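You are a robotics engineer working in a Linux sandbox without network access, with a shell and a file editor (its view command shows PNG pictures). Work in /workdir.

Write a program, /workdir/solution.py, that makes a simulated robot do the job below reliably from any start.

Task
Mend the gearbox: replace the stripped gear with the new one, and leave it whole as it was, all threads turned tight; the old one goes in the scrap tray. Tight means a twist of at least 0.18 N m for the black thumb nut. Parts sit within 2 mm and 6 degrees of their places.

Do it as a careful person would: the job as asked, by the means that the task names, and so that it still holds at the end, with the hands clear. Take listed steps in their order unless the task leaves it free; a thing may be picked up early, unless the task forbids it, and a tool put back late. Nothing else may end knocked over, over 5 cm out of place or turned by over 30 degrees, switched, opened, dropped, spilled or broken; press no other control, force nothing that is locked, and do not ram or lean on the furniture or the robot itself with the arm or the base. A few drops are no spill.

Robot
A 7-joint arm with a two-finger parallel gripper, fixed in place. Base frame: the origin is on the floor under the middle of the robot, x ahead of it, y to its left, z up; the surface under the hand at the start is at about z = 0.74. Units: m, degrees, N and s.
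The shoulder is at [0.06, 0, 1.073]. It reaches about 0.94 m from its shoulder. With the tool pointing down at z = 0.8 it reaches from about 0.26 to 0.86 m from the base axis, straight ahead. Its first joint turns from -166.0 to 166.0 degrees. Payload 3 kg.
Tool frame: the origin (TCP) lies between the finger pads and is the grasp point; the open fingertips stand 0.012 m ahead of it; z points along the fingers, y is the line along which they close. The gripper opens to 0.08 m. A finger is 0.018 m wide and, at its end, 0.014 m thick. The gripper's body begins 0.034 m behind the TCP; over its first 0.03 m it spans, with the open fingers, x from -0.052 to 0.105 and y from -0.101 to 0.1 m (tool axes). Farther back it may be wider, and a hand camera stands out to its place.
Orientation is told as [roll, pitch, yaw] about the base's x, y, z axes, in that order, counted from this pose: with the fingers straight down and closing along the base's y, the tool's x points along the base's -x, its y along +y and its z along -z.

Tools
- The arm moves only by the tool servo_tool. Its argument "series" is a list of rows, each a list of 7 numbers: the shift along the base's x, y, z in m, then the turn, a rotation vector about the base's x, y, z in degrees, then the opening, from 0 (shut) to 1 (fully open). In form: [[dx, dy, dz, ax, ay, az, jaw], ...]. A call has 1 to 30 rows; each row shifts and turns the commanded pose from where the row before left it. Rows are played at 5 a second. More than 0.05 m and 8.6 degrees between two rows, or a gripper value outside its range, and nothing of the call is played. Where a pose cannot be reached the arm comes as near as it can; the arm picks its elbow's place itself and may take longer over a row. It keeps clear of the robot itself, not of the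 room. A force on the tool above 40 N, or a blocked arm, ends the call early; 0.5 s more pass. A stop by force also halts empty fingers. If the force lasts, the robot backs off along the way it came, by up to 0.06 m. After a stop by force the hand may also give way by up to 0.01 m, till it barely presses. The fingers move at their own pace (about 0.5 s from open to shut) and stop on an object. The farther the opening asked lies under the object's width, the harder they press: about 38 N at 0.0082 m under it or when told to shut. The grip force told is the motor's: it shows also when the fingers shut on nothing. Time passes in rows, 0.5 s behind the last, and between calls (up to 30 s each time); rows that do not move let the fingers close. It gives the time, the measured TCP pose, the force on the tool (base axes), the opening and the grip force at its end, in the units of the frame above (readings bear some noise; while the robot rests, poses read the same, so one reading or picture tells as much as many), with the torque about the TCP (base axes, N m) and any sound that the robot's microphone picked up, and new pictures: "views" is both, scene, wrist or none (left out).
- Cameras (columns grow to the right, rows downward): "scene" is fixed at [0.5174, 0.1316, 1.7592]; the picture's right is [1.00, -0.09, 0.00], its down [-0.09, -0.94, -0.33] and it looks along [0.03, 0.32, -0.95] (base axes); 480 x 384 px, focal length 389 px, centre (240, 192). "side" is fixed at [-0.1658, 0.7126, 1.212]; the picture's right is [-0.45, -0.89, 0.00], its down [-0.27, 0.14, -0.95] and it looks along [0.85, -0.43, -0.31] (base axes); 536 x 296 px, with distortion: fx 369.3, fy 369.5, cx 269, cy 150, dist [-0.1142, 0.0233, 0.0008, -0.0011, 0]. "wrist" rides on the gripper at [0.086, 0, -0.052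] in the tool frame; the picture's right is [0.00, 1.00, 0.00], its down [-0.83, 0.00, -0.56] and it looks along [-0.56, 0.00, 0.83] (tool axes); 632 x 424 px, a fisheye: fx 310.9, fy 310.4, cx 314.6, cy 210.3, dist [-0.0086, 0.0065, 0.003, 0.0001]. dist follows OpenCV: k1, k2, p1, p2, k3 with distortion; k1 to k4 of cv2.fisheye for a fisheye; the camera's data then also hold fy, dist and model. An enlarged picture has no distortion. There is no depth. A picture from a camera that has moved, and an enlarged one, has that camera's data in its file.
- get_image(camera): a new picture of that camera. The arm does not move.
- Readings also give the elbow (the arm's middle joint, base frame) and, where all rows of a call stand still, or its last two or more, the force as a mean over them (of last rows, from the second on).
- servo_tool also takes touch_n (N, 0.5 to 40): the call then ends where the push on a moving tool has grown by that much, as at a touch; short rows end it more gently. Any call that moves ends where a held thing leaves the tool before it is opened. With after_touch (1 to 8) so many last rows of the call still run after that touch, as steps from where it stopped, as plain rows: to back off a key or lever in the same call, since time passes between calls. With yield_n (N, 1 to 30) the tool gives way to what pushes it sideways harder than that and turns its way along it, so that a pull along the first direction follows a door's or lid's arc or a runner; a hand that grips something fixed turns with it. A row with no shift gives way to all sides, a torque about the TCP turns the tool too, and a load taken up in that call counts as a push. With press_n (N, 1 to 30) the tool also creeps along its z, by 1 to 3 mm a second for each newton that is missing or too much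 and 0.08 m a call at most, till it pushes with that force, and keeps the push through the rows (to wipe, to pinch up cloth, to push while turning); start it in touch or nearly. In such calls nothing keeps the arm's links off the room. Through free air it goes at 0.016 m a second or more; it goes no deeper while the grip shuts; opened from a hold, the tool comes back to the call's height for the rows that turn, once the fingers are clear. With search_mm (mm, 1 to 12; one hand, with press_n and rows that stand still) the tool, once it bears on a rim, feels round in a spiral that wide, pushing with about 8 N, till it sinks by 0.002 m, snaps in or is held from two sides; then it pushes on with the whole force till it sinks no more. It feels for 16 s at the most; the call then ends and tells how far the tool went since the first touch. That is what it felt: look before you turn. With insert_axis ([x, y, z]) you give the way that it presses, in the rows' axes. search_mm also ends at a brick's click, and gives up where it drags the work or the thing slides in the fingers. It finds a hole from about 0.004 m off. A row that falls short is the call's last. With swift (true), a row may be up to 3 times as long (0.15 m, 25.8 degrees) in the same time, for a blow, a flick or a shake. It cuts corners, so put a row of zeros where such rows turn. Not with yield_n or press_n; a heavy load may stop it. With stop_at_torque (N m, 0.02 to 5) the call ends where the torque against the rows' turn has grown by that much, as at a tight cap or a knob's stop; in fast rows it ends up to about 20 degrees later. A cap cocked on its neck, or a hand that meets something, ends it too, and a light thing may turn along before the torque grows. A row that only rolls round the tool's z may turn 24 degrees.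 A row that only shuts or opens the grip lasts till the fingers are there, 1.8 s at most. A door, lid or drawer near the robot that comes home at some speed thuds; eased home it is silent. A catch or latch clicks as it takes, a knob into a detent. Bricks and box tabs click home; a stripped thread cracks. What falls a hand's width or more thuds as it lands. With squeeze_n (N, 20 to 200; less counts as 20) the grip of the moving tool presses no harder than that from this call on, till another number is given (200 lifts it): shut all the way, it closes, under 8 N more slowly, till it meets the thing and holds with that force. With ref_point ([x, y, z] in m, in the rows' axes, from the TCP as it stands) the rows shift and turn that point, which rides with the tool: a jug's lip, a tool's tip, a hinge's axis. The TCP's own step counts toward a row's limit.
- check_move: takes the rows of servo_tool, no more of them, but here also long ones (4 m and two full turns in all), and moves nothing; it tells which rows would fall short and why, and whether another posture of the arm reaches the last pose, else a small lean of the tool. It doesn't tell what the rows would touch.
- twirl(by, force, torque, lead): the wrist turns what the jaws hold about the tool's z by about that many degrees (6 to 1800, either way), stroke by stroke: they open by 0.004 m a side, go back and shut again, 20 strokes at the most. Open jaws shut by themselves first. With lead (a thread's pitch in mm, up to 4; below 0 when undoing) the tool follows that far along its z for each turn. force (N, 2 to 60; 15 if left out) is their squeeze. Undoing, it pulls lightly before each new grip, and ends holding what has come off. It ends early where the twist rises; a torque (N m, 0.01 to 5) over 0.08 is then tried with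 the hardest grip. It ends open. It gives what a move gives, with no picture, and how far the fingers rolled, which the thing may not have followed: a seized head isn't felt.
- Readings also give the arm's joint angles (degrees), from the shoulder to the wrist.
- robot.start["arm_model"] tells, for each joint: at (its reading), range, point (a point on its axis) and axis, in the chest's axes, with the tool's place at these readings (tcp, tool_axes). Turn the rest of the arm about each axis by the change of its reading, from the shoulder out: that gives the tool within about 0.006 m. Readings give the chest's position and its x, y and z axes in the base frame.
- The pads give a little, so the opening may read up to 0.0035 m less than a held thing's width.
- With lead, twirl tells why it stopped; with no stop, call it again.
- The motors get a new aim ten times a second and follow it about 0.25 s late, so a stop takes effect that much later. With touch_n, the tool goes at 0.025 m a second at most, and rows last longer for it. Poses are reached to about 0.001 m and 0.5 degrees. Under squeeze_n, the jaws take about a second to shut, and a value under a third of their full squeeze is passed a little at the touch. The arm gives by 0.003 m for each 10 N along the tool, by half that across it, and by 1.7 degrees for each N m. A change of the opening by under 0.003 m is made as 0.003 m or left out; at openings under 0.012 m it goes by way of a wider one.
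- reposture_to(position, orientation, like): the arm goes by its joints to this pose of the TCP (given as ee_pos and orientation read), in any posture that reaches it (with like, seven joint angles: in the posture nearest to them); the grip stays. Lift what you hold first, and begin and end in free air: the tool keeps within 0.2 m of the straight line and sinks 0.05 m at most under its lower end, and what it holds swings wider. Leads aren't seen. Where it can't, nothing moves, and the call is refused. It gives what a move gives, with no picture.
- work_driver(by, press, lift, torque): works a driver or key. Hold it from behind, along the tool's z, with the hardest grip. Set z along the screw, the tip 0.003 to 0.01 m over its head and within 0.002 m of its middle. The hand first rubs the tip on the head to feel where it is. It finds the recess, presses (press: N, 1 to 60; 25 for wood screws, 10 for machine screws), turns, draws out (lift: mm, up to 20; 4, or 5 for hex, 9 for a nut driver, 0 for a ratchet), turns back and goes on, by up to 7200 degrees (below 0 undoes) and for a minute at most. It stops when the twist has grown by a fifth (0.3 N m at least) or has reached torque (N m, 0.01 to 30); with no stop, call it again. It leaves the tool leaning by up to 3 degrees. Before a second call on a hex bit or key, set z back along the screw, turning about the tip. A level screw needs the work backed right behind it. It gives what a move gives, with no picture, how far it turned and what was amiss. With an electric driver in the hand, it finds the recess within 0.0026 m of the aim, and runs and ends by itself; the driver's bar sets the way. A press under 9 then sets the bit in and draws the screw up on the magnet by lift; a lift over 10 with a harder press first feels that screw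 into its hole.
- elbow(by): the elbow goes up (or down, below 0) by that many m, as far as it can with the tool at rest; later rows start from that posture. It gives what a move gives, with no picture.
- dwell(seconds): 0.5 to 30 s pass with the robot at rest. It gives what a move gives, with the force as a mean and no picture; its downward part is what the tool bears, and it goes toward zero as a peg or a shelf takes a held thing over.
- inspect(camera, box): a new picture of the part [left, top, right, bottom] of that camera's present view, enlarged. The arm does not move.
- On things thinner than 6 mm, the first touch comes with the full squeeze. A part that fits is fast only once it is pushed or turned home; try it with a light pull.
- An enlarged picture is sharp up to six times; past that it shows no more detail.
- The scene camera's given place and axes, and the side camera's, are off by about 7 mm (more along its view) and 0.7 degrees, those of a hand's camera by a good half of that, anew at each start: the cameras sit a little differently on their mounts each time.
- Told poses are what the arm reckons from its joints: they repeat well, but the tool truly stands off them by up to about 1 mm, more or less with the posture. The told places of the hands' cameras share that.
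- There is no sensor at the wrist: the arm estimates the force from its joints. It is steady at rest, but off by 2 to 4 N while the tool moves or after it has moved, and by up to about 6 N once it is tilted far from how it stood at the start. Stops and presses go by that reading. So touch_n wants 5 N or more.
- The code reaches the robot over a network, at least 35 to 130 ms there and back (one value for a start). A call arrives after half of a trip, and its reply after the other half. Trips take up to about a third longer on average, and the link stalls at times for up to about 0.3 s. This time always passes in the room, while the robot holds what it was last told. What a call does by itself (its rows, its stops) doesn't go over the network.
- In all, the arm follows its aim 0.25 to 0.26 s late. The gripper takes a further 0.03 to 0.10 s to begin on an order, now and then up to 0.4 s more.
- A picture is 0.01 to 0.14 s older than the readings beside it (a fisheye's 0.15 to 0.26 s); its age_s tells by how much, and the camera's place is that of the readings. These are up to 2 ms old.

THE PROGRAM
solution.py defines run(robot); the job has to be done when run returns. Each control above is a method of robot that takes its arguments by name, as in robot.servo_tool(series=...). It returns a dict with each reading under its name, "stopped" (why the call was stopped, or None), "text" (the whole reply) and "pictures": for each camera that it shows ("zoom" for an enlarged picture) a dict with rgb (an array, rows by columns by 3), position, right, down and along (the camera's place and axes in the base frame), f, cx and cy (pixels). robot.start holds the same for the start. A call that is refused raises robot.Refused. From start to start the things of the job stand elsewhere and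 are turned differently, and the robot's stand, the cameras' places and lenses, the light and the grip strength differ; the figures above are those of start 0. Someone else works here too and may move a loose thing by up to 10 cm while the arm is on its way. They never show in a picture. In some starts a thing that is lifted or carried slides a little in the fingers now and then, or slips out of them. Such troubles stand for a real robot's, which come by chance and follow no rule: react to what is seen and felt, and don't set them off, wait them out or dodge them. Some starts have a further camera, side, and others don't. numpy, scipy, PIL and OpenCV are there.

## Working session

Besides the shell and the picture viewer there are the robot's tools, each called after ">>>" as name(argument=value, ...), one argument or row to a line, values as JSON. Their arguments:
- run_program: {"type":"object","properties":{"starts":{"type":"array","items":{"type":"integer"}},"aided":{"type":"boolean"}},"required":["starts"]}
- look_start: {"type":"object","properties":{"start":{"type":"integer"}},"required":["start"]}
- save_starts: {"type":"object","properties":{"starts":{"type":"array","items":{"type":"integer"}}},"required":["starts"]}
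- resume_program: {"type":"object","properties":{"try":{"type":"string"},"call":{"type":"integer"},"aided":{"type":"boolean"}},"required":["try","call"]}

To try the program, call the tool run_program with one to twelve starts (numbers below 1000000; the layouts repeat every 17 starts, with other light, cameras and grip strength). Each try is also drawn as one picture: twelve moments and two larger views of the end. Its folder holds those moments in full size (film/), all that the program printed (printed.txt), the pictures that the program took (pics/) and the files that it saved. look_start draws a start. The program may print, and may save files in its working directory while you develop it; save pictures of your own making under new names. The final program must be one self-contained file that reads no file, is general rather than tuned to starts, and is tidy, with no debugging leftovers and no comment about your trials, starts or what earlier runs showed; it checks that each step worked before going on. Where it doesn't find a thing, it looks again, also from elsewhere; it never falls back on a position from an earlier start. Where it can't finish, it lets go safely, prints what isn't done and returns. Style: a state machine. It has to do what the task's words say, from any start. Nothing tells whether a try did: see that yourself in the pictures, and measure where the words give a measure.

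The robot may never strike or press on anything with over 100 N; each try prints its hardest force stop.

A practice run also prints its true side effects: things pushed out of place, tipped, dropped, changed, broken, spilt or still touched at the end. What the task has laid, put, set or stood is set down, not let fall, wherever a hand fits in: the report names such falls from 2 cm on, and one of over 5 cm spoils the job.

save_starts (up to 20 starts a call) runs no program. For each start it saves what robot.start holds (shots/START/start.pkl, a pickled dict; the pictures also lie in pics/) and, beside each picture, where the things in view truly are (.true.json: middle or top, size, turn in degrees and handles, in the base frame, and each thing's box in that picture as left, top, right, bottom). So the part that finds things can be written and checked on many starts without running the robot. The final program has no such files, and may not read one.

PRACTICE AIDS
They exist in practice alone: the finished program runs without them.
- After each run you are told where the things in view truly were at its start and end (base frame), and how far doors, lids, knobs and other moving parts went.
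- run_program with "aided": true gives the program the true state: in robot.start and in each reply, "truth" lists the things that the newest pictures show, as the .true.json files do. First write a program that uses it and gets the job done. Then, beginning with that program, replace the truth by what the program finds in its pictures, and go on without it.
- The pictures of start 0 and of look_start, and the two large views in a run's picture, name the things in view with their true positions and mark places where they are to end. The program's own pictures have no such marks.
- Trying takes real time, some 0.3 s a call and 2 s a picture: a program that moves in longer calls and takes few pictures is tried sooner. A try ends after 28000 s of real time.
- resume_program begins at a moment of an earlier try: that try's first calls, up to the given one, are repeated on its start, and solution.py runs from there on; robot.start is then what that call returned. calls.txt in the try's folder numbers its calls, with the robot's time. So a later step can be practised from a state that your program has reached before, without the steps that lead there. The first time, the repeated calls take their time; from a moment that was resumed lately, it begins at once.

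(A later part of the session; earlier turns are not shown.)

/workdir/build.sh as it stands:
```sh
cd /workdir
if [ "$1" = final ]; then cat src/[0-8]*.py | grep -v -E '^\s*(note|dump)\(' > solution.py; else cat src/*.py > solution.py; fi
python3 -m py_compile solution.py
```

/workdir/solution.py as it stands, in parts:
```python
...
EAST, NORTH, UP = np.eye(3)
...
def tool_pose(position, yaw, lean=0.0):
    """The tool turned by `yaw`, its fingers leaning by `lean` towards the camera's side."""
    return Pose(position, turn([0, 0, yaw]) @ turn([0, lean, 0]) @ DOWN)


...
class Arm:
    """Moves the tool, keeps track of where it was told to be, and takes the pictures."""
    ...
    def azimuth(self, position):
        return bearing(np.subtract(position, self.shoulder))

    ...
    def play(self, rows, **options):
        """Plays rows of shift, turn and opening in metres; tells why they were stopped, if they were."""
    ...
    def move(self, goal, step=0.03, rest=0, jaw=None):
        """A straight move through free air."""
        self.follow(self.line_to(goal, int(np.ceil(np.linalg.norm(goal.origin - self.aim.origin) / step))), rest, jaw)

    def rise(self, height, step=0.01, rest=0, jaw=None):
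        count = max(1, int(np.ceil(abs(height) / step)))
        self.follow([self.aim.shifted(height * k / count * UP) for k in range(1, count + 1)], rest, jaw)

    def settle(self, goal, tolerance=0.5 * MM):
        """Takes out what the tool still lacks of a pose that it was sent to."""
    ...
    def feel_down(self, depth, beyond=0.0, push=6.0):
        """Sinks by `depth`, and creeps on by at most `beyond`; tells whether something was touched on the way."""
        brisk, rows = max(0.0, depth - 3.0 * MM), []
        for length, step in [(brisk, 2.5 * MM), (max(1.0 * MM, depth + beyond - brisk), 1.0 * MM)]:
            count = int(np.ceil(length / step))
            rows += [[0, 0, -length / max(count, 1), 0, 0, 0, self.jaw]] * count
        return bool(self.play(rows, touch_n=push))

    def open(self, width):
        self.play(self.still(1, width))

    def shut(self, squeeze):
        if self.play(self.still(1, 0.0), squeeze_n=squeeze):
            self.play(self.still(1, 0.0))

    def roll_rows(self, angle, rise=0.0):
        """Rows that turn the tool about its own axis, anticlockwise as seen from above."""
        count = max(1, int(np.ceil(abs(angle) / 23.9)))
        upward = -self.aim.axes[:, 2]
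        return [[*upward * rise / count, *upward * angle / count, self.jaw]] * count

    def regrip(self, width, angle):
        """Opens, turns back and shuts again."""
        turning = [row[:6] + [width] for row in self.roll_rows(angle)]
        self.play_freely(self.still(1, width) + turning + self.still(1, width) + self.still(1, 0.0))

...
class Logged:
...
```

```bash
cd /workdir; grep -n "def " src/60_job.py src/57_hand.py src/50_arm.py
```

```text
src/60_job.py:14:    def __init__(self, robot):
src/60_job.py:29:    def part(self):
src/60_job.py:33:    def goal(self):
src/60_job.py:36:    def run(self):
src/60_job.py:49:    def after_setback(self, state, trouble):
src/60_job.py:56:    def report(self):
src/60_job.py:66:    def find_gearbox(self):
src/60_job.py:83:    def measure_gearbox(self):
src/60_job.py:113:    def survey(self):
src/60_job.py:130:    def search(self):
src/60_job.py:147:    def search_tray(self):
src/60_job.py:157:    def is_done(self, part, goal):
src/60_job.py:160:    def choose(self):
src/60_job.py:181:    def feel_hand(self):
src/60_job.py:192:    def recover(self):
src/60_job.py:198:    def rearrange(self):
src/60_job.py:204:    def resume(self):
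src/60_job.py:209:    def give_up(self):
src/60_job.py:216:    def withdraw(self):
src/60_job.py:225:    def look_at_seat(self, part):
src/60_job.py:237:    def grip_nut(self, nut, roll, squeeze):
src/60_job.py:244:    def turn_nut(self, nut, angle, **options):
src/60_job.py:256:    def unscrew(self):
src/60_job.py:271:    def comes_free(self):
src/60_job.py:283:    def take_off(self):
src/60_job.py:289:    def set_down(self):
src/60_job.py:304:    def park(self):
src/60_job.py:312:    def scrap(self):
src/60_job.py:316:        def in_tray():
src/60_job.py:336:    def check_tray(self):
src/60_job.py:349:    def fetch(self):
src/60_job.py:358:    def pick_up(self):
src/60_job.py:362:    def grasp(self, grip, span):
src/60_job.py:377:    def drag_clear(self):
src/60_job.py:384:    def fit(self):
src/60_job.py:406:    def push_home(self, rest, top):
src/60_job.py:419:    def check_seat(self):
src/60_job.py:430:    def screw_on(self):
src/60_job.py:452:def run(robot):
src/57_hand.py:14:def off_centre(grip):
src/57_hand.py:23:    def __init__(self, arm, site):
src/57_hand.py:32:    def pose(self):
src/57_hand.py:36:    def tilt(self):
src/57_hand.py:40:    def work_yaw(self):
src/57_hand.py:47:    def check_width(self, part, span):
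src/57_hand.py:51:    def check_hold(self):
src/57_hand.py:54:    def come_down(self, part, grip, span):
src/57_hand.py:65:    def take(self, part, grip, span):
src/57_hand.py:71:    def lift(self, part):
src/57_hand.py:89:    def should_drag(self, part, grip, span):
src/57_hand.py:95:    def drag(self, part):
src/57_hand.py:112:    def release(self, place):
src/57_hand.py:118:    def let_go(self, place):
src/57_hand.py:125:    def route(self, goal, terrain):
src/57_hand.py:135:        def cost(way):
src/57_hand.py:144:    def drawn_in(self, pose, terrain):
src/57_hand.py:154:    def travel(self, goal, jaw=None):
src/57_hand.py:172:    def lift_needed(self, pose, terrain, jaw=None):
src/57_hand.py:177:    def hover(self, pose, height, jaw=None):
src/57_hand.py:184:    def roomiest(self, options, terrain):
src/57_hand.py:188:        def plain_cost(option):
src/57_hand.py:208:    def proper_grip(self, part):
src/57_hand.py:219:    def righting_grip(self, part):
src/57_hand.py:240:    def resting_pose(self, point, yaws, terrain, upright):
src/57_hand.py:252:    def fitting_pose(self, point):
src/57_hand.py:261:    def free_spot(self, terrain):
src/57_hand.py:281:    def parking_yaws(self, spot):
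src/50_arm.py:21:def tool_pose(position, yaw, lean=0.0):
src/50_arm.py:26:def tool_yaw(pose):
src/50_arm.py:30:def block(xs, ys, z, spacing=0.008):
src/50_arm.py:47:def finger_points(opening):
src/50_arm.py:52:def quantised(values, step=1e-4):
src/50_arm.py:61:    def __init__(self, robot):
src/50_arm.py:76:    def tool(self):
src/50_arm.py:81:    def opening(self):
src/50_arm.py:85:    def force(self):
src/50_arm.py:89:    def roll(self):
src/50_arm.py:92:    def azimuth(self, position):
src/50_arm.py:95:    def distance(self, points):
src/50_arm.py:98:    def roll_at(self, pose, near=ROLL_MIDDLE):
src/50_arm.py:102:    def yaws_at(self, point):
src/50_arm.py:105:    def wrist_at(self, pose):
src/50_arm.py:110:    def overreach(self, pose):
src/50_arm.py:113:    def underside(self, pose, opening):
src/50_arm.py:118:    def tool_for(self, joints):
src/50_arm.py:128:    def call(self, name, **arguments):
src/50_arm.py:132:    def play(self, rows, **options):
src/50_arm.py:151:    def play_freely(self, rows, **options):
src/50_arm.py:156:    def still(self, count=1, jaw=None):
src/50_arm.py:159:    def line_to(self, goal, count):
src/50_arm.py:170:    def follow(self, poses, rest=0, jaw=None):
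src/50_arm.py:176:    def move(self, goal, step=0.03, rest=0, jaw=None):
src/50_arm.py:180:    def rise(self, height, step=0.01, rest=0, jaw=None):
src/50_arm.py:184:    def settle(self, goal, tolerance=0.5 * MM):
src/50_arm.py:195:    def feel_down(self, depth, beyond=0.0, push=6.0):
src/50_arm.py:203:    def open(self, width):
src/50_arm.py:206:    def shut(self, squeeze):
src/50_arm.py:210:    def roll_rows(self, angle, rise=0.0):
src/50_arm.py:216:    def regrip(self, width, angle):
src/50_arm.py:221:    def lift_elbow(self):
src/50_arm.py:227:    def reposture(self, joints):
src/50_arm.py:238:    def take_posture(self, azimuth):
src/50_arm.py:255:    def finger_screens(self):
src/50_arm.py:260:    def view(self, name, picture):
src/50_arm.py:263:    def picture(self, name):
src/50_arm.py:266:    def enlarged(self, name, view, camera, point, radius):
src/50_arm.py:275:    def close_up(self, point, radius):
```

```bash
cd /workdir; cat src/60_job.py
```

```text
# ---------------------------------------------------------------------------------- the job

STROKE = 239.0                  # how far one stroke of the wrist turns a nut
STROKE_ENDS = (ROLL_MIDDLE - 124.0, ROLL_MIDDLE + 115.0)
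TIGHT = 0.3                     # N m at which a stroke stops: well over what the job asks, as readings are rough
MOST_SETBACKS, MOST_CHOICES = 20, 200


class Job:
    """A state machine: each state is a method that returns the next one."""

    def __init__(self, robot):
        self.robot = robot
        self.arm, self.site = Arm(robot), Workplace()
        self.hand = Hand(self.arm, self.site)
        self.sight = Sight(self.arm, self.site, self.hand)
        site = self.site
        in_the_way = [*site.nuts, site.plate, site.double, site.spacer]
        self.steps = ([(part, LOOSE) for part in in_the_way] + [(site.old, SCRAPPED)]
                      + [(part, SEATED) for part in [site.new] + in_the_way[::-1]])
        self.lookouts = ([(None, name) for name in robot.start["pictures"]]
                         + list(product((45.0, 90.0, 135.0, 0.0, -45.0), ("scene", "wrist"))))
        self.rough_box = None
        self.setbacks = self.choices = self.tray_searches = 0

    @property
    def part(self):
        return self.steps[0][0]

    @property
    def goal(self):
        return self.steps[0][1]

    def run(self):
        state = self.find_gearbox
        while state:
            note("STATE", state.__name__, self.steps and self.part.name)
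            try:
                state = state()
            except (Trouble, self.robot.Refused, np.linalg.LinAlgError) as trouble:
                print(f"Setback in {state.__name__}: {trouble}")
                note("SETBACK", trouble)
                self.setbacks += 1
                state = self.after_setback(state, trouble)
        self.report()

    def after_setback(self, state, trouble):
        if state in (self.give_up, self.withdraw):
            return self.withdraw if state == self.give_up else None
        if state in (self.recover, self.rearrange) and self.setbacks > MOST_SETBACKS:
            return self.give_up
        return self.rearrange if isinstance(trouble, Shortfall) else self.recover

    def report(self):
        if not self.steps:
            print("The gearbox is mended: the new gear is in, both nuts are tight, the old gear is in the tray.")
            return
        print(f"The gearbox is not mended. The {self.part.name} is {self.part.place}. Not done:")
        for part, goal in self.steps:
            print(f"  putting the {part.name} {goal}" + ", tight" * (goal == SEATED and part in self.site.nuts))

    # -------------------------------------------------------------- getting to know the bench

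    def find_gearbox(self):
        arm = self.arm
        if not self.lookouts:
            print("The gearbox was not found.")
            return self.give_up
        azimuth, name = self.lookouts.pop(0)
        if azimuth is not None:
            arm.take_posture(azimuth)
        view = arm.picture(name)
        for _, guess in sorted(red_bars(view, arm.shoulder), key=lambda bar: bar[0])[:3]:
            fit = fit_top(arm.enlarged(name, view, view.camera, guess.origin, 0.12), guess, 0.02)
            note("coarse", name, fit.pose.origin, fit.pose.yaw, fit.quality)
            if fit.quality > GOOD_FIT:
                self.rough_box = Pose.level([*fit.pose.origin[:2], guess.origin[2]], fit.pose.yaw)
                return self.measure_gearbox
        return self.find_gearbox

    def measure_gearbox(self):
        """Views from all round and a touch tell where the gearbox stands and how the camera sits."""
        arm, site, box = self.arm, self.site, self.rough_box
        azimuth = arm.azimuth(box.origin)
        arm.open(FULL_OPENING)
        arm.take_posture(azimuth)
        arm.move(tool_pose(box.origin + 0.16 * UP - 0.03 * heading(azimuth), azimuth - 10), rest=2)
        views = [arm.close_up(box.origin, 0.13)]
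        fits = [fit_top(views[0], box, 0.035)]
        if fits[0].quality < GOOD_FIT:
            raise Trouble("the gearbox was not seen from close by")
        site.box = box = Pose.level(fits[0].pose.origin, fits[0].pose.yaw)
        along = self.hand.work_yaw
        for x, yaw in [(0, azimuth - 60), (STUDS[0], azimuth + 20), (0, azimuth + 170), (STUDS[1], along), (0, along)]:
            arm.move(tool_pose(box([x * MM, 0, 0.075]), yaw), rest=2)
            view = arm.close_up(box([x * MM / 3, 0, 0.01]), 0.1)
            fit = fit_top(view, box, 0.02)
            if fit.quality > GOOD_FIT and abs(wrap(fit.pose.yaw - box.yaw)) < 5:
                views.append(view)
                fits.append(fit)
        if len(views) < 4:
            raise Trouble("the gearbox was not seen from enough sides")
        box = self.sight.calibrate(views, fits)
        arm.move(tool_pose(box([0.012, 0, PLATE.height + FINGERTIP + 0.018]), along), jaw=0.0, rest=1)
        if not arm.feel_down(0.015, 0.02):
            raise Trouble("the top plate was not felt")
        site.set_gearbox(self.sight.calibrate(views, fits, arm.tool.origin[2] - FINGERTIP - PLATE.height))
        arm.rise(0.04, step=0.02)
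        return self.survey

    def survey(self):
        """Charts the bench from above and finds the loose things on it."""
        arm, site = self.arm, self.site
        chart, azimuth = Chart(site.bench), arm.azimuth(site.box.origin)
        away = nearer_way(site.box.yaw + 90, azimuth)
        arm.rise(max(0.0, site.box.origin[2] + 0.09 - arm.aim.origin[2]), step=0.03)
        for back in (0.2, 0.0):
            pose = tool_pose(site.box.origin - back * heading(away) + 0.03 * heading(away - 90) + 0.23 * UP, away)
            if site.chart is None:
                arm.move(pose, step=0.04, rest=2, jaw=FULL_OPENING)
            else:
                self.hand.travel(pose, jaw=FULL_OPENING)
            chart.add(arm.picture("wrist"))
        site.enter(chart)
        dump("chart", chart=chart, clutter=site.clutter, things=[(t.name, t.place, t.pose) for t in site.things])
        return self.choose

    def search(self):
        """Finds a part that has slipped or been moved."""
        part, fits = self.part, []
        sure = 0.66 if isinstance(part.shape, Gear) else 0.8
        self.survey()
        for spot in self.site.likely_spots(part):
            fits.append(self.sight.examine(part, spot))
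            if fits[-1].quality > sure:
                break
        best = max(fits, key=lambda fit: fit.quality)
        if best.quality < sure - 0.08:
            self.setbacks += 6
            raise Trouble(f"the {part.name} was not found")
        self.site.take_note(part, best.pose)
        note("found", part.name, part.place)
        return self.choose

    def search_tray(self):
        self.tray_searches += 1
        self.survey()
        if self.site.tray.place == LOST:
            self.setbacks += 6
            raise Trouble("the scrap tray was not found")
        return self.choose

    # -------------------------------------------------------------- deciding

    def is_done(self, part, goal):
        return part.place == goal and (goal != SEATED or part.tight)

    def choose(self):
        while self.steps and self.is_done(*self.steps[0]):
            self.steps.pop(0)
        if not self.steps:
            return self.withdraw
        self.choices += 1
        if self.choices > MOST_CHOICES:
            return self.give_up
        part, goal, hand = self.part, self.goal, self.hand
        lacks_tray = goal == SCRAPPED and self.site.tray.place == LOST
        if part.place == HELD:
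            if goal == LOOSE or lacks_tray or not hand.proper or (goal == SEATED and hand.tilt > MOST_TILT):
                return self.park
            return self.scrap if goal == SCRAPPED else self.fit
        self.arm.lift_elbow()
        if lacks_tray:
            return self.search_tray
        if part.place == SEATED and part in self.site.nuts:
            return self.screw_on if goal == SEATED else self.unscrew
        return {SEATED: self.take_off, LOOSE: self.fetch, ASTRAY: self.pick_up}.get(part.place, self.search)

    def feel_hand(self):
        """Sees what the hand still holds; an empty one opens."""
        arm, hand = self.arm, self.hand
        arm.play(arm.still(3))
        if hand.part is not None and arm.opening < 0.004:
            hand.release(LOST)
        if hand.part is None:
            arm.open(min(FULL_OPENING, max(arm.opening + 0.008, 0.03)))
        elif abs(arm.opening - hand.span) > 0.003:
            hand.span, hand.proper = arm.opening, False

    def recover(self):
        """After a setback: up into free air."""
        self.feel_hand()
        self.arm.rise(0.03)
        return self.resume

    def rearrange(self):
        """After the arm has fallen short: back into its working posture."""
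        self.feel_hand()
        self.arm.take_posture(self.arm.azimuth((self.site.box or self.arm.aim).origin))
        return self.resume

    def resume(self):
        if self.setbacks > MOST_SETBACKS:
            return self.give_up
        return self.find_gearbox if self.site.bench is None else self.survey if self.site.chart is None else self.choose

    def give_up(self):
        """Sets down what the hand holds."""
        if self.hand.part is not None:
            self.set_down()
            self.hand.let_go(LOOSE)
        return self.withdraw

    def withdraw(self):
        arm = self.arm
        if self.hand.part is not None and arm.feel_down(self.hand.pose.origin[2] - BENCH_HEIGHT, 0.01):
            self.hand.let_go(ASTRAY)
        arm.take_posture(arm.azimuth(arm.aim.origin))
        return None

    # -------------------------------------------------------------- taking apart

    def look_at_seat(self, part):
        """Measures a part on the gearbox, and with it the place where it will have to go back."""
        self.hand.hover(tool_pose(part.grip_point, self.hand.work_yaw), 0.035, part.width + VIEW_GAP)
        if not self.sight.look_at(part, 0.003):
            part.place = LOST
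            raise Trouble(f"the {part.name} was not seen on the gearbox")
        if apart(part.pose.origin, part.seat.origin) < 2.0 * MM:
            axes = part.seat.axes if part.is_round else part.pose.axes
            part.seat = Pose([*part.pose.origin[:2], part.seat.origin[2]], axes)
            if part is self.site.old:
                self.site.new.seat = part.seat

    def grip_nut(self, nut, roll, squeeze):
        """Shuts the fingers on a nut on its stud, with the wrist wound back for a stroke."""
        arm = self.arm
        place = nut.seat.origin + (nut.unscrewed + nut.grip_height) * UP
        self.hand.come_down(nut, tool_pose(place, arm.azimuth(place) - roll), nut.width)
        arm.shut(squeeze)

    def turn_nut(self, nut, angle, **options):
        """One stroke, the hand following the thread; tells why it was stopped, if it was."""
        arm, roll = self.arm, self.arm.roll
        self.hand.check_width(nut, nut.width)
        before = nut.unscrewed
        rise = np.clip(before + angle / 360 * PITCH, 0, THREAD_LENGTH) - before
        stopped = arm.play(arm.roll_rows(angle, rise), **options)
        turned = roll - arm.roll
        nut.unscrewed = float(np.clip(before + turned / 360 * PITCH, 0, THREAD_LENGTH))
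        nut.pose = nut.seat.shifted(nut.unscrewed * UP)
        return stopped, abs(turned)

    def unscrew(self):
        arm, nut = self.arm, self.part
        self.look_at_seat(nut)
        self.grip_nut(nut, STROKE_ENDS[1], UNDO_SQUEEZE)
        nut.tight = False
        for _ in range(20):
            if self.turn_nut(nut, STROKE)[0]:
                raise Trouble("the hand was stopped while undoing a nut")
            if nut.unscrewed >= THREAD_LENGTH and self.comes_free():
                nut.pose = Pose.level(arm.tool.origin - nut.grip_height * UP)
                self.hand.lift(nut)
                return self.choose
            arm.regrip(nut.width + PLAY, -STROKE)
        raise Trouble("the nut does not come off")

    def comes_free(self):
        """A light pull: a nut whose thread still holds keeps the hand down."""
        arm = self.arm
        arm.play(arm.still(3))
        height, force = arm.tool.origin[2], arm.force[2]
        arm.rise(3.0 * MM, step=1.0 * MM, rest=3)
        free = arm.tool.origin[2] - height > 1.5 * MM and arm.force[2] - force > -6.0
        note("pull", (arm.tool.origin[2] - height) / MM, arm.force[2] - force)
        if not free:
            arm.rise(-3.0 * MM)
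        return free

    def take_off(self):
        part, hand = self.part, self.hand
        self.look_at_seat(part)
        hand.take(part, tool_pose(part.grip_point, hand.work_yaw), part.width)
        return self.choose

    def set_down(self):
        """Lowers the carried part onto a free piece of the bench."""
        arm, hand, terrain = self.arm, self.hand, self.site.terrain()
        spot = hand.free_spot(terrain)
        goal = hand.resting_pose(spot, hand.parking_yaws(spot), terrain, upright=True)
        hand.hover(goal, CARRY_HEIGHT)
        arm.feel_down(arm.tool.origin[2] - goal.origin[2], 0.008)
        hand.check_hold()
        gap = arm.tool.origin[2] - goal.origin[2]
        note("park gap", gap / MM)
        if gap > 0.012 and hand.proper:
            self.site.bar(spot)
            hand.proper = False
            raise Trouble("the place on the bench is not free")

    def park(self):
        part, hand = self.part, self.hand
        self.set_down()
        stands = hand.proper and part.toppled(hand.pose.tilt) < 12.0
        hand.let_go(LOOSE if stands else LOST)
        part.pose = Pose.level([*part.middle[:2], self.site.bench.origin[2]], part.pose.yaw)
        return self.choose

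    def scrap(self):
        """Lays the stripped gear into the tray."""
        arm, hand, gear, tray = self.arm, self.hand, self.part, self.site.tray

        def in_tray():
            floor = tray.pose.origin + TRAY_FLOOR.high * MM * UP - 0.005 * heading(arm.azimuth(tray.pose.origin))
            return hand.resting_pose(floor, arm.yaws_at(floor), self.site.terrain(), upright=False)

        hand.hover(in_tray(), 0.06)
        if not self.sight.look_at(tray, 0.02, least=CLEAR_FIT - 0.06 * min(self.tray_searches, 3)):
            tray.place = LOST
            raise Trouble("the scrap tray is not where it was")
        goal = in_tray()
        hand.hover(goal, 0.03)
        arm.feel_down(arm.tool.origin[2] - goal.origin[2], 0.005)
        hand.check_hold()
        note("tray gap", (arm.tool.origin[2] - goal.origin[2]) / MM)
        if arm.tool.origin[2] - goal.origin[2] > 0.012:
            hand.proper = False
            raise Trouble("the gear did not reach the tray's floor")
        hand.let_go(SCRAPPED)
        gear.pose = Pose.level([*gear.middle[:2], tray.pose.origin[2] + TRAY_FLOOR.high * MM])
        return self.check_tray

    def check_tray(self):
        """A look at the tray, and at the stripped gear in it."""
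        gear, tray = self.part, self.site.tray
        self.hand.hover(self.arm.aim, 0.02, jaw=0.05)
        if not self.sight.look_at(tray, 0.01, least=CLEAR_FIT):
            tray.place = LOST
        if not (self.sight.look_at(gear, 0.015) and self.site.in_tray(gear.middle)):
            gear.place = LOST
        note("in tray", gear.place, tray.pose.local(gear.pose.origin))
        return self.choose

    # -------------------------------------------------------------- putting together

    def fetch(self):
        """Takes a part that stands on the bench."""
        part, hand = self.part, self.hand
        hand.hover(hand.proper_grip(part)[0], 0.045, jaw=part.width + VIEW_GAP)
        if not self.sight.look_at(part, 0.012):
            part.place = LOST
            raise Trouble(f"the {part.name} is not where it was")
        return self.grasp(*hand.proper_grip(part))

    def pick_up(self):
        """Takes a part that has fallen over, or onto other things."""
        return self.grasp(*self.hand.righting_grip(self.part))

    def grasp(self, grip, span):
        """Takes a loose part; one that the fingers miss has to be found anew."""
        part, hand = self.part, self.hand
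        if hand.should_drag(part, grip, span):
            return self.drag_clear
        try:
            hand.hover(grip, 0.03, jaw=span + PLAY)
            hand.take(part, grip, span)
        except Trouble:
            if part.place != HELD:
                part.place = LOST
                hand.misses.append(grip)
            raise
        return self.choose

    def drag_clear(self):
        try:
            self.hand.drag(self.part)
        finally:
            self.part.place = LOST
        return self.choose

    def fit(self):
        """Puts the carried part on its shaft or stud."""
        arm, hand, part, box = self.arm, self.hand, self.part, self.site.box
        part.unscrewed = THREAD_LENGTH if part in self.site.nuts else 0.0
        top, rest = box.origin[2] + part.pin_top * MM, part.seat.shifted(part.unscrewed * UP)
        clear = box.origin[2] + STUD_TOP * MM + 0.012
        hand.travel(hand.fitting_pose([*rest.origin[:2], clear]))
        for offset in 1.5 * MM * np.array([0 * EAST, 0 * EAST, EAST, -EAST, NORTH, -NORTH]):
            if not self.sight.look_in_hand() or hand.tilt > MOST_TILT:
                break
            goal = hand.fitting_pose([*rest(offset)[:2], top + 0.004])
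            arm.move(Pose([*goal.origin[:2], arm.aim.origin[2]], goal.axes))
            arm.move(goal, step=0.008, rest=1)
            arm.settle(goal)
            if self.push_home(rest.origin[2], top):
                hand.let_go(SEATED)
                part.pose = rest
                return self.check_seat
            arm.rise(clear - hand.pose.origin[2], step=0.006, rest=2)
        hand.proper = False
        raise Trouble(f"the {part.name} does not go on")

    def push_home(self, rest, top):
        """Slides the carried part down its pin, with a firmer push where it catches; tells whether it got home."""
        hand = self.hand
        for push in (7.0, 12.0):
            self.arm.feel_down(hand.pose.origin[2] - rest, 0.004, push)
            hand.check_hold()
            note("fit gap", (hand.pose.origin[2] - rest) / MM, self.arm.force)
            if hand.pose.origin[2] < rest + 1.5 * MM:
                return True
            if hand.pose.origin[2] > top - 2.5 * MM:
                break
        return False

    def check_seat(self):
        """A look at the part just fitted; one that does not sit right is looked for from all round."""
        part, expected = self.part, self.part.pose
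        self.arm.play(self.arm.still(2, part.width + VIEW_GAP))
        found = self.sight.look_at(part, 0.003, give=0.003)
        note("seat check", found, (part.pose.origin - expected.origin) / MM)
        if not found or np.linalg.norm(part.pose.origin - expected.origin) > 3.0 * MM:
            part.place = LOST
        part.pose = expected
        return self.choose

    def screw_on(self):
        """Turns the nut down until three strokes running are stopped at once by its twist."""
        arm, nut = self.arm, self.part
        self.hand.hover(tool_pose(nut.grip_point, tool_yaw(arm.aim)), 0.03, nut.width + PLAY)
        self.grip_nut(nut, STROKE_ENDS[0], TIGHTEN_SQUEEZE)
        stops = 0
        for _ in range(22):
            stopped, turned = self.turn_nut(nut, -STROKE, stop_at_torque=min(TIGHT, 0.008 * arm.reading["grasp_force"]))
            stops = stops + 1 if stopped and turned < 100.0 else 0
            if stops == 3:
                break
            arm.regrip(nut.width + PLAY, turned)
        note("screwed", stops, nut.unscrewed / MM)
        if stops < 3 or nut.unscrewed > 1.5 * MM:
            self.steps.insert(0, (nut, LOOSE))
            raise Trouble("the nut does not run down and get tight")
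        nut.tight, nut.unscrewed, nut.pose = True, 0.0, nut.seat
        arm.open(nut.width + PLAY)
        arm.rise(0.035)
        return self.check_seat


def run(robot):
    Job(robot).run()
```

```bash
cd /workdir; cat src/50_arm.py; grep -n "STATE screw_on" runs/026_start1003/log.txt; awk '/STATE screw_on right/,/screwed/' runs/026_start1003/log.txt | cut -c1-230 | tail -24
```

```text
# ---------------------------------------------------------------------------------- the arm

DOWN = np.diag([-1.0, 1.0, -1.0])       # the tool's axes with the fingers straight down
FULL_OPENING = 0.08
FINGERTIP = 0.012
WRIST_REACH = 0.705                     # shoulder to wrist, with the elbow still a little bent
ROLL_MIDDLE, ROLL_SWING = -50.0, 135.0  # the used part of the last joint's range
READY_JOINTS = (-10.0, 0.0, 135.0, 0.0, 55.0, ROLL_MIDDLE)      # from the second on: elbow up, tool down


class Trouble(Exception):
    """A step did not work out as it should."""


class Shortfall(Trouble):
    """The arm could not get to a pose from the posture it was in."""


def tool_pose(position, yaw, lean=0.0):
    """The tool turned by `yaw`, its fingers leaning by `lean` towards the camera's side."""
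    return Pose(position, turn([0, 0, yaw]) @ turn([0, lean, 0]) @ DOWN)


def tool_yaw(pose):
    return bearing(pose.axes[:, 1]) - 90.0


def block(xs, ys, z, spacing=0.008):
    """Points spread over a level rectangle."""
    spans = [np.linspace(low, high, int(np.ceil((high - low) / spacing)) + 1) for low, high in (xs, ys)]
    return grid(EAST, spans[0], NORTH, spans[1]) + z * UP


# The sides of the hand that face the work, in the tool's frame.
FINGER = np.concatenate([block((-0.009, 0.009), (0.0, 0.014), z) for z in (FINGERTIP, 0.0)]
                        + [block((-0.01, 0.01), (0.014, 0.027), -0.012)])
HAND_BODY = np.concatenate([
    block((-0.022, 0.022), (-0.103, 0.103), -0.034), block((-0.03, 0.03), (-0.103, 0.103), -0.1),
    block((0.07, 0.108), (-0.015, 0.015), -0.044), block((0.02, 0.07), (-0.008, 0.008), -0.06),
    block((-0.053, -0.028), (-0.035, 0.035), -0.04), block((-0.065, 0.065), (-0.08, 0.08), -0.115, 0.015),
    block((-0.055, 0.055), (-0.055, 0.055), -0.3, 0.03)])
WRIST_UNDERSIDE = block((-0.06, 0.06), (-0.06, 0.06), -0.06, 0.015)


def finger_points(opening):
    finger = FINGER + opening / 2 * NORTH
    return np.concatenate([finger, finger * [1, -1, 1]])


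def quantised(values, step=1e-4):
    """Rows rounded as the robot rounds them, without losing any of their sum."""
    totals = np.round(np.cumsum(values, 0) / step) * step
    return np.diff(totals, axis=0, prepend=0.0)


class Arm:
    """Moves the tool, keeps track of where it was told to be, and takes the pictures."""

    def __init__(self, robot):
        self.robot = robot
        self.reading = robot.start
        self.model = robot.start["arm_model"]
        self.chest = Pose(robot.start["chest position"], np.transpose(robot.start["chest axes"]))
        self.shoulder = self.chest(self.model["point"][0])
        self.aim = self.tool
        self.jaw = min(FULL_OPENING, self.opening)
        self.wrist_view = View(robot.start["pictures"]["wrist"])
        self.camera_seat = self.tool.inverse() @ self.wrist_view.told
        self.mount = np.zeros(6)

    # readings and geometry

    @property
    def tool(self):
        axes = Rotation.from_euler("xyz", self.reading["orientation"], degrees=True).as_matrix()
        return Pose(self.reading["ee_pos"], axes @ DOWN)

    @property
    def opening(self):
        return self.reading["opening"]

    @property
    def force(self):
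        return np.array(self.reading.get("mean force") or self.reading["wrist_force"], float)

    @property
    def roll(self):
        return self.roll_at(self.aim, self.reading["joint angles"][6])

    def azimuth(self, position):
        return bearing(np.subtract(position, self.shoulder))

    def distance(self, points):
        return np.linalg.norm((points - self.shoulder)[..., :2], axis=-1)

    def roll_at(self, pose, near=ROLL_MIDDLE):
        """About where the last joint stands with the tool at this pose."""
        return near + wrap(self.azimuth(pose.origin) - tool_yaw(pose) - near)

    def yaws_at(self, point):
        return self.azimuth(point) - ROLL_MIDDLE - steps(ROLL_SWING - 15.0, 15.0)

    def wrist_at(self, pose):
        fingers = pose.axes[:, 2]
        flange = pose.origin - 0.207 * fingers - self.shoulder
        return self.shoulder + flange - 0.088 * unit(flange - (flange @ fingers) * fingers)

    def overreach(self, pose):
        return max(0.0, float(np.linalg.norm(self.wrist_at(pose) - self.shoulder)) - WRIST_REACH)

    def underside(self, pose, opening):
        """Points on the fingers, the hand and the wrist; the last two are kept further from things."""
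        return np.concatenate([pose(finger_points(opening)), pose(HAND_BODY) - 0.008 * UP,
                               self.wrist_at(pose) + WRIST_UNDERSIDE])

    def tool_for(self, joints):
        pose = Pose(self.model["tcp"], np.transpose(self.model["tool_axes"]))
        for k in reversed(range(7)):
            point = np.array(self.model["point"][k])
            axes = turn(unit(np.array(self.model["axis"][k])) * (joints[k] - self.model["at"][k]))
            pose = Pose(point - axes @ point, axes) @ pose
        return self.chest @ pose

    # moving

    def call(self, name, **arguments):
        self.reading = getattr(self.robot, name)(**arguments)
        return self.reading

    def play(self, rows, **options):
        """Plays rows of shift, turn and opening in metres; tells why they were stopped, if they were."""
        rows = np.array(rows, float)
        rows[:, :3] = quantised(rows[:, :3])
        for first in range(0, len(rows), 30):
            part = rows[first:first + 30]
            series = np.column_stack([part[:, :6], np.clip(part[:, 6] / FULL_OPENING, 0, 1)])
            reply = self.call("servo_tool", series=series.tolist(), views="none", **options)
            self.jaw = part[-1, 6]
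            if reply["stopped"]:
                self.aim = self.tool
                return reply["stopped"].split(";")[0]
            if "out of reach" in reply["text"]:
                self.aim = self.tool
                raise Shortfall("the arm fell short of its aim")
            for row in part:
                self.aim = Pose(self.aim.origin + row[:3], turn(row[3:6]) @ self.aim.axes)
        return None

    def play_freely(self, rows, **options):
        stopped = self.play(rows, **options)
        if stopped:
            raise Trouble(f"the arm was {stopped}")

    def still(self, count=1, jaw=None):
        return [[0, 0, 0, 0, 0, 0, self.jaw if jaw is None else jaw]] * count

    def line_to(self, goal, count):
        """Poses from the aim to the goal, the last joint turning inside its range."""
        start = self.aim
        spin = wrap(self.azimuth(goal.origin) - self.azimuth(start.origin)) - (self.roll_at(goal) - self.roll)
        spun = Pose(axes=turn([0, 0, spin]) @ start.axes)
        rest = spun.axes.T @ spun.twist_to(goal)
        count = max(count, int(np.ceil((abs(spin) + np.linalg.norm(rest)) / 8.0)), 1)
        return [Pose(start.origin + part * (goal.origin - start.origin),
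                     turn([0, 0, part * spin]) @ start.axes @ turn(part * rest))
                for part in np.arange(1, count + 1) / count]

    def follow(self, poses, rest=0, jaw=None):
        jaw = self.jaw if jaw is None else jaw
        rows = [[*(pose.origin - last.origin), *last.twist_to(pose), jaw]
                for last, pose in zip([self.aim] + poses, poses)]
        self.play_freely(rows + self.still(rest, jaw))

    def move(self, goal, step=0.03, rest=0, jaw=None):
        """A straight move through free air."""
        self.follow(self.line_to(goal, int(np.ceil(np.linalg.norm(goal.origin - self.aim.origin) / step))), rest, jaw)

    def rise(self, height, step=0.01, rest=0, jaw=None):
        count = max(1, int(np.ceil(abs(height) / step)))
        self.follow([self.aim.shifted(height * k / count * UP) for k in range(1, count + 1)], rest, jaw)

    def settle(self, goal, tolerance=0.5 * MM):
        """Takes out what the tool still lacks of a pose that it was sent to."""
        for _ in range(2):
            lack, twist = goal.origin - self.tool.origin, self.tool.twist_to(goal)
            if np.hypot(*lack[:2]) < tolerance and np.linalg.norm(twist) < 0.8:
                break
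            if np.linalg.norm(lack) > 0.02 or np.linalg.norm(twist) > 8.0:
                self.aim = self.tool
                raise Trouble("the tool did not get where it was sent")
            self.play_freely([[*0.8 * lack, *0.6 * twist, self.jaw]] + self.still())

    def feel_down(self, depth, beyond=0.0, push=6.0):
        """Sinks by `depth`, and creeps on by at most `beyond`; tells whether something was touched on the way."""
        brisk, rows = max(0.0, depth - 3.0 * MM), []
        for length, step in [(brisk, 2.5 * MM), (max(1.0 * MM, depth + beyond - brisk), 1.0 * MM)]:
            count = int(np.ceil(length / step))
            rows += [[0, 0, -length / max(count, 1), 0, 0, 0, self.jaw]] * count
        return bool(self.play(rows, touch_n=push))

    def open(self, width):
        self.play(self.still(1, width))

    def shut(self, squeeze):
        if self.play(self.still(1, 0.0), squeeze_n=squeeze):
            self.play(self.still(1, 0.0))

    def roll_rows(self, angle, rise=0.0):
        """Rows that turn the tool about its own axis, anticlockwise as seen from above."""
        count = max(1, int(np.ceil(abs(angle) / 23.9)))
        upward = -self.aim.axes[:, 2]
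        return [[*upward * rise / count, *upward * angle / count, self.jaw]] * count

    def regrip(self, width, angle):
        """Opens, turns back and shuts again."""
        turning = [row[:6] + [width] for row in self.roll_rows(angle)]
        self.play_freely(self.still(1, width) + turning + self.still(1, width) + self.still(1, 0.0))

    def lift_elbow(self):
        """The elbow wanders sideways as the wrist turns; this brings it back on top."""
        side = heading(self.azimuth(self.tool.origin) + 90.0)
        if abs((self.reading["elbow"] - self.shoulder) @ side) > 0.04:
            self.call("elbow", by=0.15)

    def reposture(self, joints):
        """Goes to a posture by the joints; tells whether there was a way."""
        pose = self.tool_for(joints)
        angles = Rotation.from_matrix(pose.axes @ DOWN).as_euler("xyz", degrees=True)
        try:
            self.call("reposture_to", position=pose.origin.tolist(), orientation=angles.tolist(), like=list(joints))
        except self.robot.Refused:
            return False
        self.aim = self.tool
        return True

    def take_posture(self, azimuth):
        """Goes to the ready posture, high over the bench; an arm that lies round its mast stretches up first."""
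        if self.aim.origin[2] < BENCH_HEIGHT + 0.22:
            with suppress(Shortfall):
                self.rise(BENCH_HEIGHT + 0.24 - self.aim.origin[2], step=0.03)
        first, second, third, _, fifth, _, last = self.reading["joint angles"]
        detour = [(first, second, third, 85.0, fifth, 40.0, last),
                  (first, -20.0, third, 35.0, fifth, 0.0, last),
                  (azimuth, -20.0, 0.0, 35.0, 0.0, 0.0, ROLL_MIDDLE),
                  (azimuth, -15.0, 0.0, 85.0, 0.0, 30.0, ROLL_MIDDLE)]
        while not self.reposture((azimuth, *READY_JOINTS)):
            if not detour:
                raise Trouble("the arm finds no way into its working posture")
            self.reposture(detour.pop(0))

    # looking

    def finger_screens(self):
        offset = self.opening / MM / 2
        return [(self.tool, Prism(1.0, low, high, y=side * (offset + out + 7), stretch=(8.5, 6.0)))
                for side in (-1, 1) for low, high, out in [(-7.0, 12.5, 0), (-34.0, -7.0, 9)]]

    def view(self, name, picture):
        return View(picture, self.mount if name == "wrist" else np.zeros(6))

    def picture(self, name):
        return self.view(name, self.robot.get_image(camera=name)["pictures"][name])

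    def enlarged(self, name, view, camera, point, radius):
        """The surroundings of a point, enlarged from the camera that took `view` and now stands at `camera`."""
        size = np.array(view.rgb.shape[1::-1])
        half = view.lens["f"] * np.arctan2(radius, np.linalg.norm(point - camera.origin))
        half = int(np.clip(half, size[0] / 12 + 1, size[1] / 2))
        u, v = (int(c) for c in np.clip(view.project(point, camera), half, size - half))
        reply = self.robot.inspect(camera=name, box=[u - half, v - half, u + half, v + half])
        return self.view(name, reply["pictures"]["zoom"])

    def close_up(self, point, radius):
        return self.enlarged("wrist", self.wrist_view, (self.tool @ self.camera_seat).moved(self.mount), point, radius)
465:   # STATE screw_on right thumb nut
540:   # STATE screw_on left thumb nut
274 servo {'stop_at_torque': 0.2432, 'n': 10} 674.9 [0.6866, 0.4302, 0.8172] [0.1, 0.2, -30.6] F [-1.2, 0.3, -1.2] Mz 0.07 w 0.025 30.8 j 54 -30 51 e1.16 
275 servo {'n': 13} 678.9 [0.6866, 0.4304, 0.8173] [-0.1, 0.1, -151.4] F [-0.36, 2.63, -0.15] Mz 0.11 w 0.025 31.4 j 29 7 -171 e1.18 
276 servo {'stop_at_torque': 0.2512, 'n': 10} 681.5 [0.6865, 0.4303, 0.8168] [0.0, 0.2, -30.9] F [-0.8, 0.9, 2.6] Mz -0.21 w 0.025 31.0 j 54 -30 51 e1.16 
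277 servo {'n': 13} 685.3 [0.6864, 0.43, 0.8163] [-0.4, 0.0, -151.6] F [-1.68, 1.39, -0.29] Mz 0.06 w 0.025 30.4 j 28 8 -170 e1.18 
278 servo {'stop_at_torque': 0.2432, 'n': 10} 687.9 [0.6866, 0.4301, 0.8158] [0.0, 0.3, -30.6] F [-1.6, 0.4, 0.2] Mz 0.04 w 0.025 30.7 j 54 -31 50 e1.16 
279 servo {'n': 13} 692.2 [0.6863, 0.4302, 0.8156] [-0.1, 0.0, -151.5] F [-0.26, 2.08, -0.58] Mz 0.1 w 0.025 30.8 j 29 8 -170 e1.17 
280 servo {'stop_at_torque': 0.2464, 'n': 10} 694.8 [0.6868, 0.4298, 0.8151] [0.0, 0.4, -30.8] F [-1.9, -0.7, -0.6] Mz -0.08 w 0.025 31.6 j 54 -32 50 e1.16 
281 servo {'n': 13} 698.8 [0.6863, 0.4299, 0.8149] [-0.2, 0.0, -151.5] F [-0.96, 2.03, -0.57] Mz -0.2 w 0.025 31.6 j 29 8 -170 e1.17 
282 servo {'stop_at_torque': 0.2528, 'n': 10} 699.8 [0.6863, 0.43, 0.8149] [-0.1, 0.0, -164.6] F [-0.3, 0.5, -1.4] Mz -0.05 w 0.025 31.5 j 30 6 -158 e1.17 stopped in row 2: the torque grew by the amount asked; the commanded pose i
283 servo {'n': 4} 701.8 [0.6865, 0.4301, 0.8149] [0.0, 0.0, -151.4] F [-0.59, 1.33, -1.54] Mz 0.01 w 0.0246 31.0 j 28 9 -170 e1.17 
284 servo {'stop_at_torque': 0.248, 'n': 10} 705.2 [0.6863, 0.4302, 0.8146] [0.0, -0.2, -30.6] F [-0.2, 0.0, -0.1] Mz 0.05 w 0.0246 30.4 j 54 -30 51 e1.16 
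285 servo {'n': 14} 709.2 [0.6858, 0.4297, 0.8135] [-0.4, -0.1, -151.3] F [-1.95, 0.33, -0.07] Mz -0.02 w 0.0246 30.6 j 28 9 -170 e1.17 
286 servo {'stop_at_torque': 0.24480000000000002, 'n': 10} 713.0 [0.687, 0.4298, 0.8131] [-0.1, -0.2, -30.5] F [2.6, 1.2, -0.3] Mz 0.0 w 0.0246 31.2 j 54 -31 51 e1.16 
287 servo {'n': 14} 717.4 [0.686, 0.43, 0.814] [-0.1, 0.0, -151.4] F [-0.45, 1.7, -0.45] Mz -0.07 w 0.0246 30.7 j 28 8 -170 e1.17 
288 servo {'stop_at_torque': 0.2456, 'n': 10} 721.6 [0.6867, 0.43, 0.8133] [-0.1, -0.2, -30.4] F [1.3, 4.7, -0.8] Mz 0.03 w 0.0246 30.8 j 53 -30 51 e1.16 
289 servo {'n': 14} 725.6 [0.6863, 0.4304, 0.8131] [-0.3, 0.0, -151.3] F [-0.25, 0.04, -0.08] Mz -0.01 w 0.0246 31.3 j 28 9 -169 e1.17 
290 servo {'stop_at_torque': 0.2504, 'n': 10} 728.0 [0.6863, 0.43, 0.8129] [-0.1, -0.1, 73.3] F [-0.2, -0.5, -1.3] Mz -0.36 w 0.0246 30.8 j 43 -13 -45 e1.17 stopped in row 7: the torque grew by the amount asked; the commanded pose
291 servo {'n': 9} 731.2 [0.6862, 0.4303, 0.813] [0.0, 0.3, -150.8] F [-0.24, 1.86, -0.53] Mz -0.11 w 0.025 31.5 j 27 10 -169 e1.17 
292 servo {'stop_at_torque': 0.252, 'n': 10} 732.3 [0.686, 0.4302, 0.8129] [0.0, 0.4, 179.4] F [-1.4, 0.9, -2.8] Mz 0.04 w 0.0246 31.1 j 30 5 -141 e1.18 stopped in row 3: the torque grew by the amount asked; the commanded pose is 
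293 servo {'n': 5} 734.4 [0.686, 0.4301, 0.813] [0.2, 0.5, -151.6] F [-1.09, 1.89, -1.37] Mz -0.22 w 0.0246 31.0 j 26 11 -168 e1.17 
294 servo {'stop_at_torque': 0.248, 'n': 10} 735.3 [0.686, 0.4301, 0.813] [0.1, 0.4, -167.5] F [-0.9, 1.6, -1.5] Mz -0.24 w 0.0246 31.3 j 28 9 -153 e1.17 stopped in row 2: the torque grew by the amount asked; the commanded pose is
295 servo {'n': 4} 737.4 [0.686, 0.4301, 0.8131] [0.2, 0.5, -151.1] F [-1.34, 2.02, -2.48] Mz 0.0 w 0.025 31.1 j 25 12 -168 e1.17 
296 servo {'stop_at_torque': 0.24880000000000002, 'n': 10} 738.2 [0.6859, 0.43, 0.813] [0.1, 0.4, -153.0] F [-0.8, 1.3, -1.0] Mz 0.05 w 0.025 31.2 j 25 13 -166 e1.17 stopped in row 2: the torque grew by the amount asked; the comma
   # screwed 3 0.0
```

```bash
cd /workdir; grep -n "SQUEEZE\|PITCH\|THREAD_LENGTH\|^PLAY" src/*.py | grep "=" | head; python3 - <<'E'
s=open('solution.py').read()
i=s.index('\ndef run(robot):\n    robot = Logged(robot)')
tail=s[s.index('\n_model='):]
open('tmp/model.py','w').write(tail)
E
cat > tmp/exp_head.py <<'E'

def setup(robot):
    robot = Logged(robot)
    r = robot.servo_tool(series=[[0,0,0,0,0,0,1]], views='both')
    st = dict(r); st['arm_model'] = _model; robot.start = st
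    return robot, Arm(robot)
def nuts(robot, arm):
    r = robot.get_image(camera='scene'); t = [t for t in r['truth'] if 'nut' in t['name']]
    r = robot.get_image(camera='wrist'); t += [t for t in r['truth'] if 'nut' in t['name']]
    return t
def nut_yaw(robot, c):
    for cam in ('wrist', 'scene'):
        r = robot.get_image(camera=cam)
        for t in r['truth']:
            if 'nut' in t['name'] and np.linalg.norm(np.array(t['centre'][:2]) - c[:2]) < 0.01:
                return t['yaw'], t['centre'][2]
def grip(arm, c, squeeze=38.0, roll=-150):
    pose = tool_pose(c + 0.05 * UP, arm.azimuth(c) - roll)
    arm.move(pose, rest=2, jaw=0.04); arm.settle(pose); arm.feel_down(0.05, push=8.0); arm.shut(squeeze)
E
cat > tmp/exp1.py <<'E'
def run(robot):
    robot, arm = setup(robot)
    c = np.array([0.686, 0.431, 0.8125])
    grip(arm, c)
    def say(what, stop, roll):
        print(what, '| stop', stop and stop[:18], '| wrist %.1f' % (arm.roll - roll), '| Mz', arm.reading['moment'][2], '| nut', nut_yaw(robot, c))
    def slow(angle, per, **o):
        roll = arm.roll
        n = int(round(abs(angle) / per))
        say(f'slow {angle} at {per} {o}', arm.play([[0, 0, 0, 0, 0, np.sign(angle) * per, arm.jaw]] * n, **o), roll)
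        return arm.roll - roll
    def fast(**o):
        roll = arm.roll
        say(f'fast {o}', arm.play(arm.roll_rows(-200), **o), roll)
        return arm.roll - roll
    say('begin', None, arm.roll)
    t = slow(-60, 4); arm.regrip(0.037, t); say('regrip', None, arm.roll)
    for k in range(6):
        t = fast(stop_at_torque=0.248); arm.regrip(0.037, t)
    say('regrip', None, arm.roll)
    t = slow(-60, 4); arm.regrip(0.037, t); say('regrip', None, arm.roll)
    t = slow(-60, 12); arm.regrip(0.037, t); say('regrip', None, arm.roll)
    t = slow(-30, 1); arm.regrip(0.037, t); say('regrip', None, arm.roll)
    for k in range(3):
        slow(-15, 0.5, stop_at_torque=0.2); arm.open(0.037); arm.shut(38.0)
    slow(40, 2)
    for k in range(10):
        slow(-15, 0.5, stop_at_torque=0.2); arm.open(0.037); arm.shut(38.0)
    arm.open(0.06); arm.rise(0.06)
E
sh build.sh; cat tmp/exp_head.py tmp/exp1.py tmp/model.py >> solution.py; python3 -m py_compile solution.py
```

```text
src/55_parts.py:6:PITCH, THREAD_LENGTH = 1.0 * MM, 6.0 * MM
src/56_site.py:100:            part.place, part.tight, part.unscrewed = SEATED, False, min(raised, THREAD_LENGTH)
src/57_hand.py:5:CARRY_SQUEEZE, UNDO_SQUEEZE, TIGHTEN_SQUEEZE = 32.0, 45.0, 38.0
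src/57_hand.py:7:PLAY = 0.012                    # how much wider than a part the fingers are held to go round it
src/60_job.py:249:        rise = np.clip(before + angle / 360 * PITCH, 0, THREAD_LENGTH) - before
src/60_job.py:252:        nut.unscrewed = float(np.clip(before + turned / 360 * PITCH, 0, THREAD_LENGTH))
src/60_job.py:264:            if nut.unscrewed >= THREAD_LENGTH and self.comes_free():
src/60_job.py:387:        part.unscrewed = THREAD_LENGTH if part in self.site.nuts else 0.0
```

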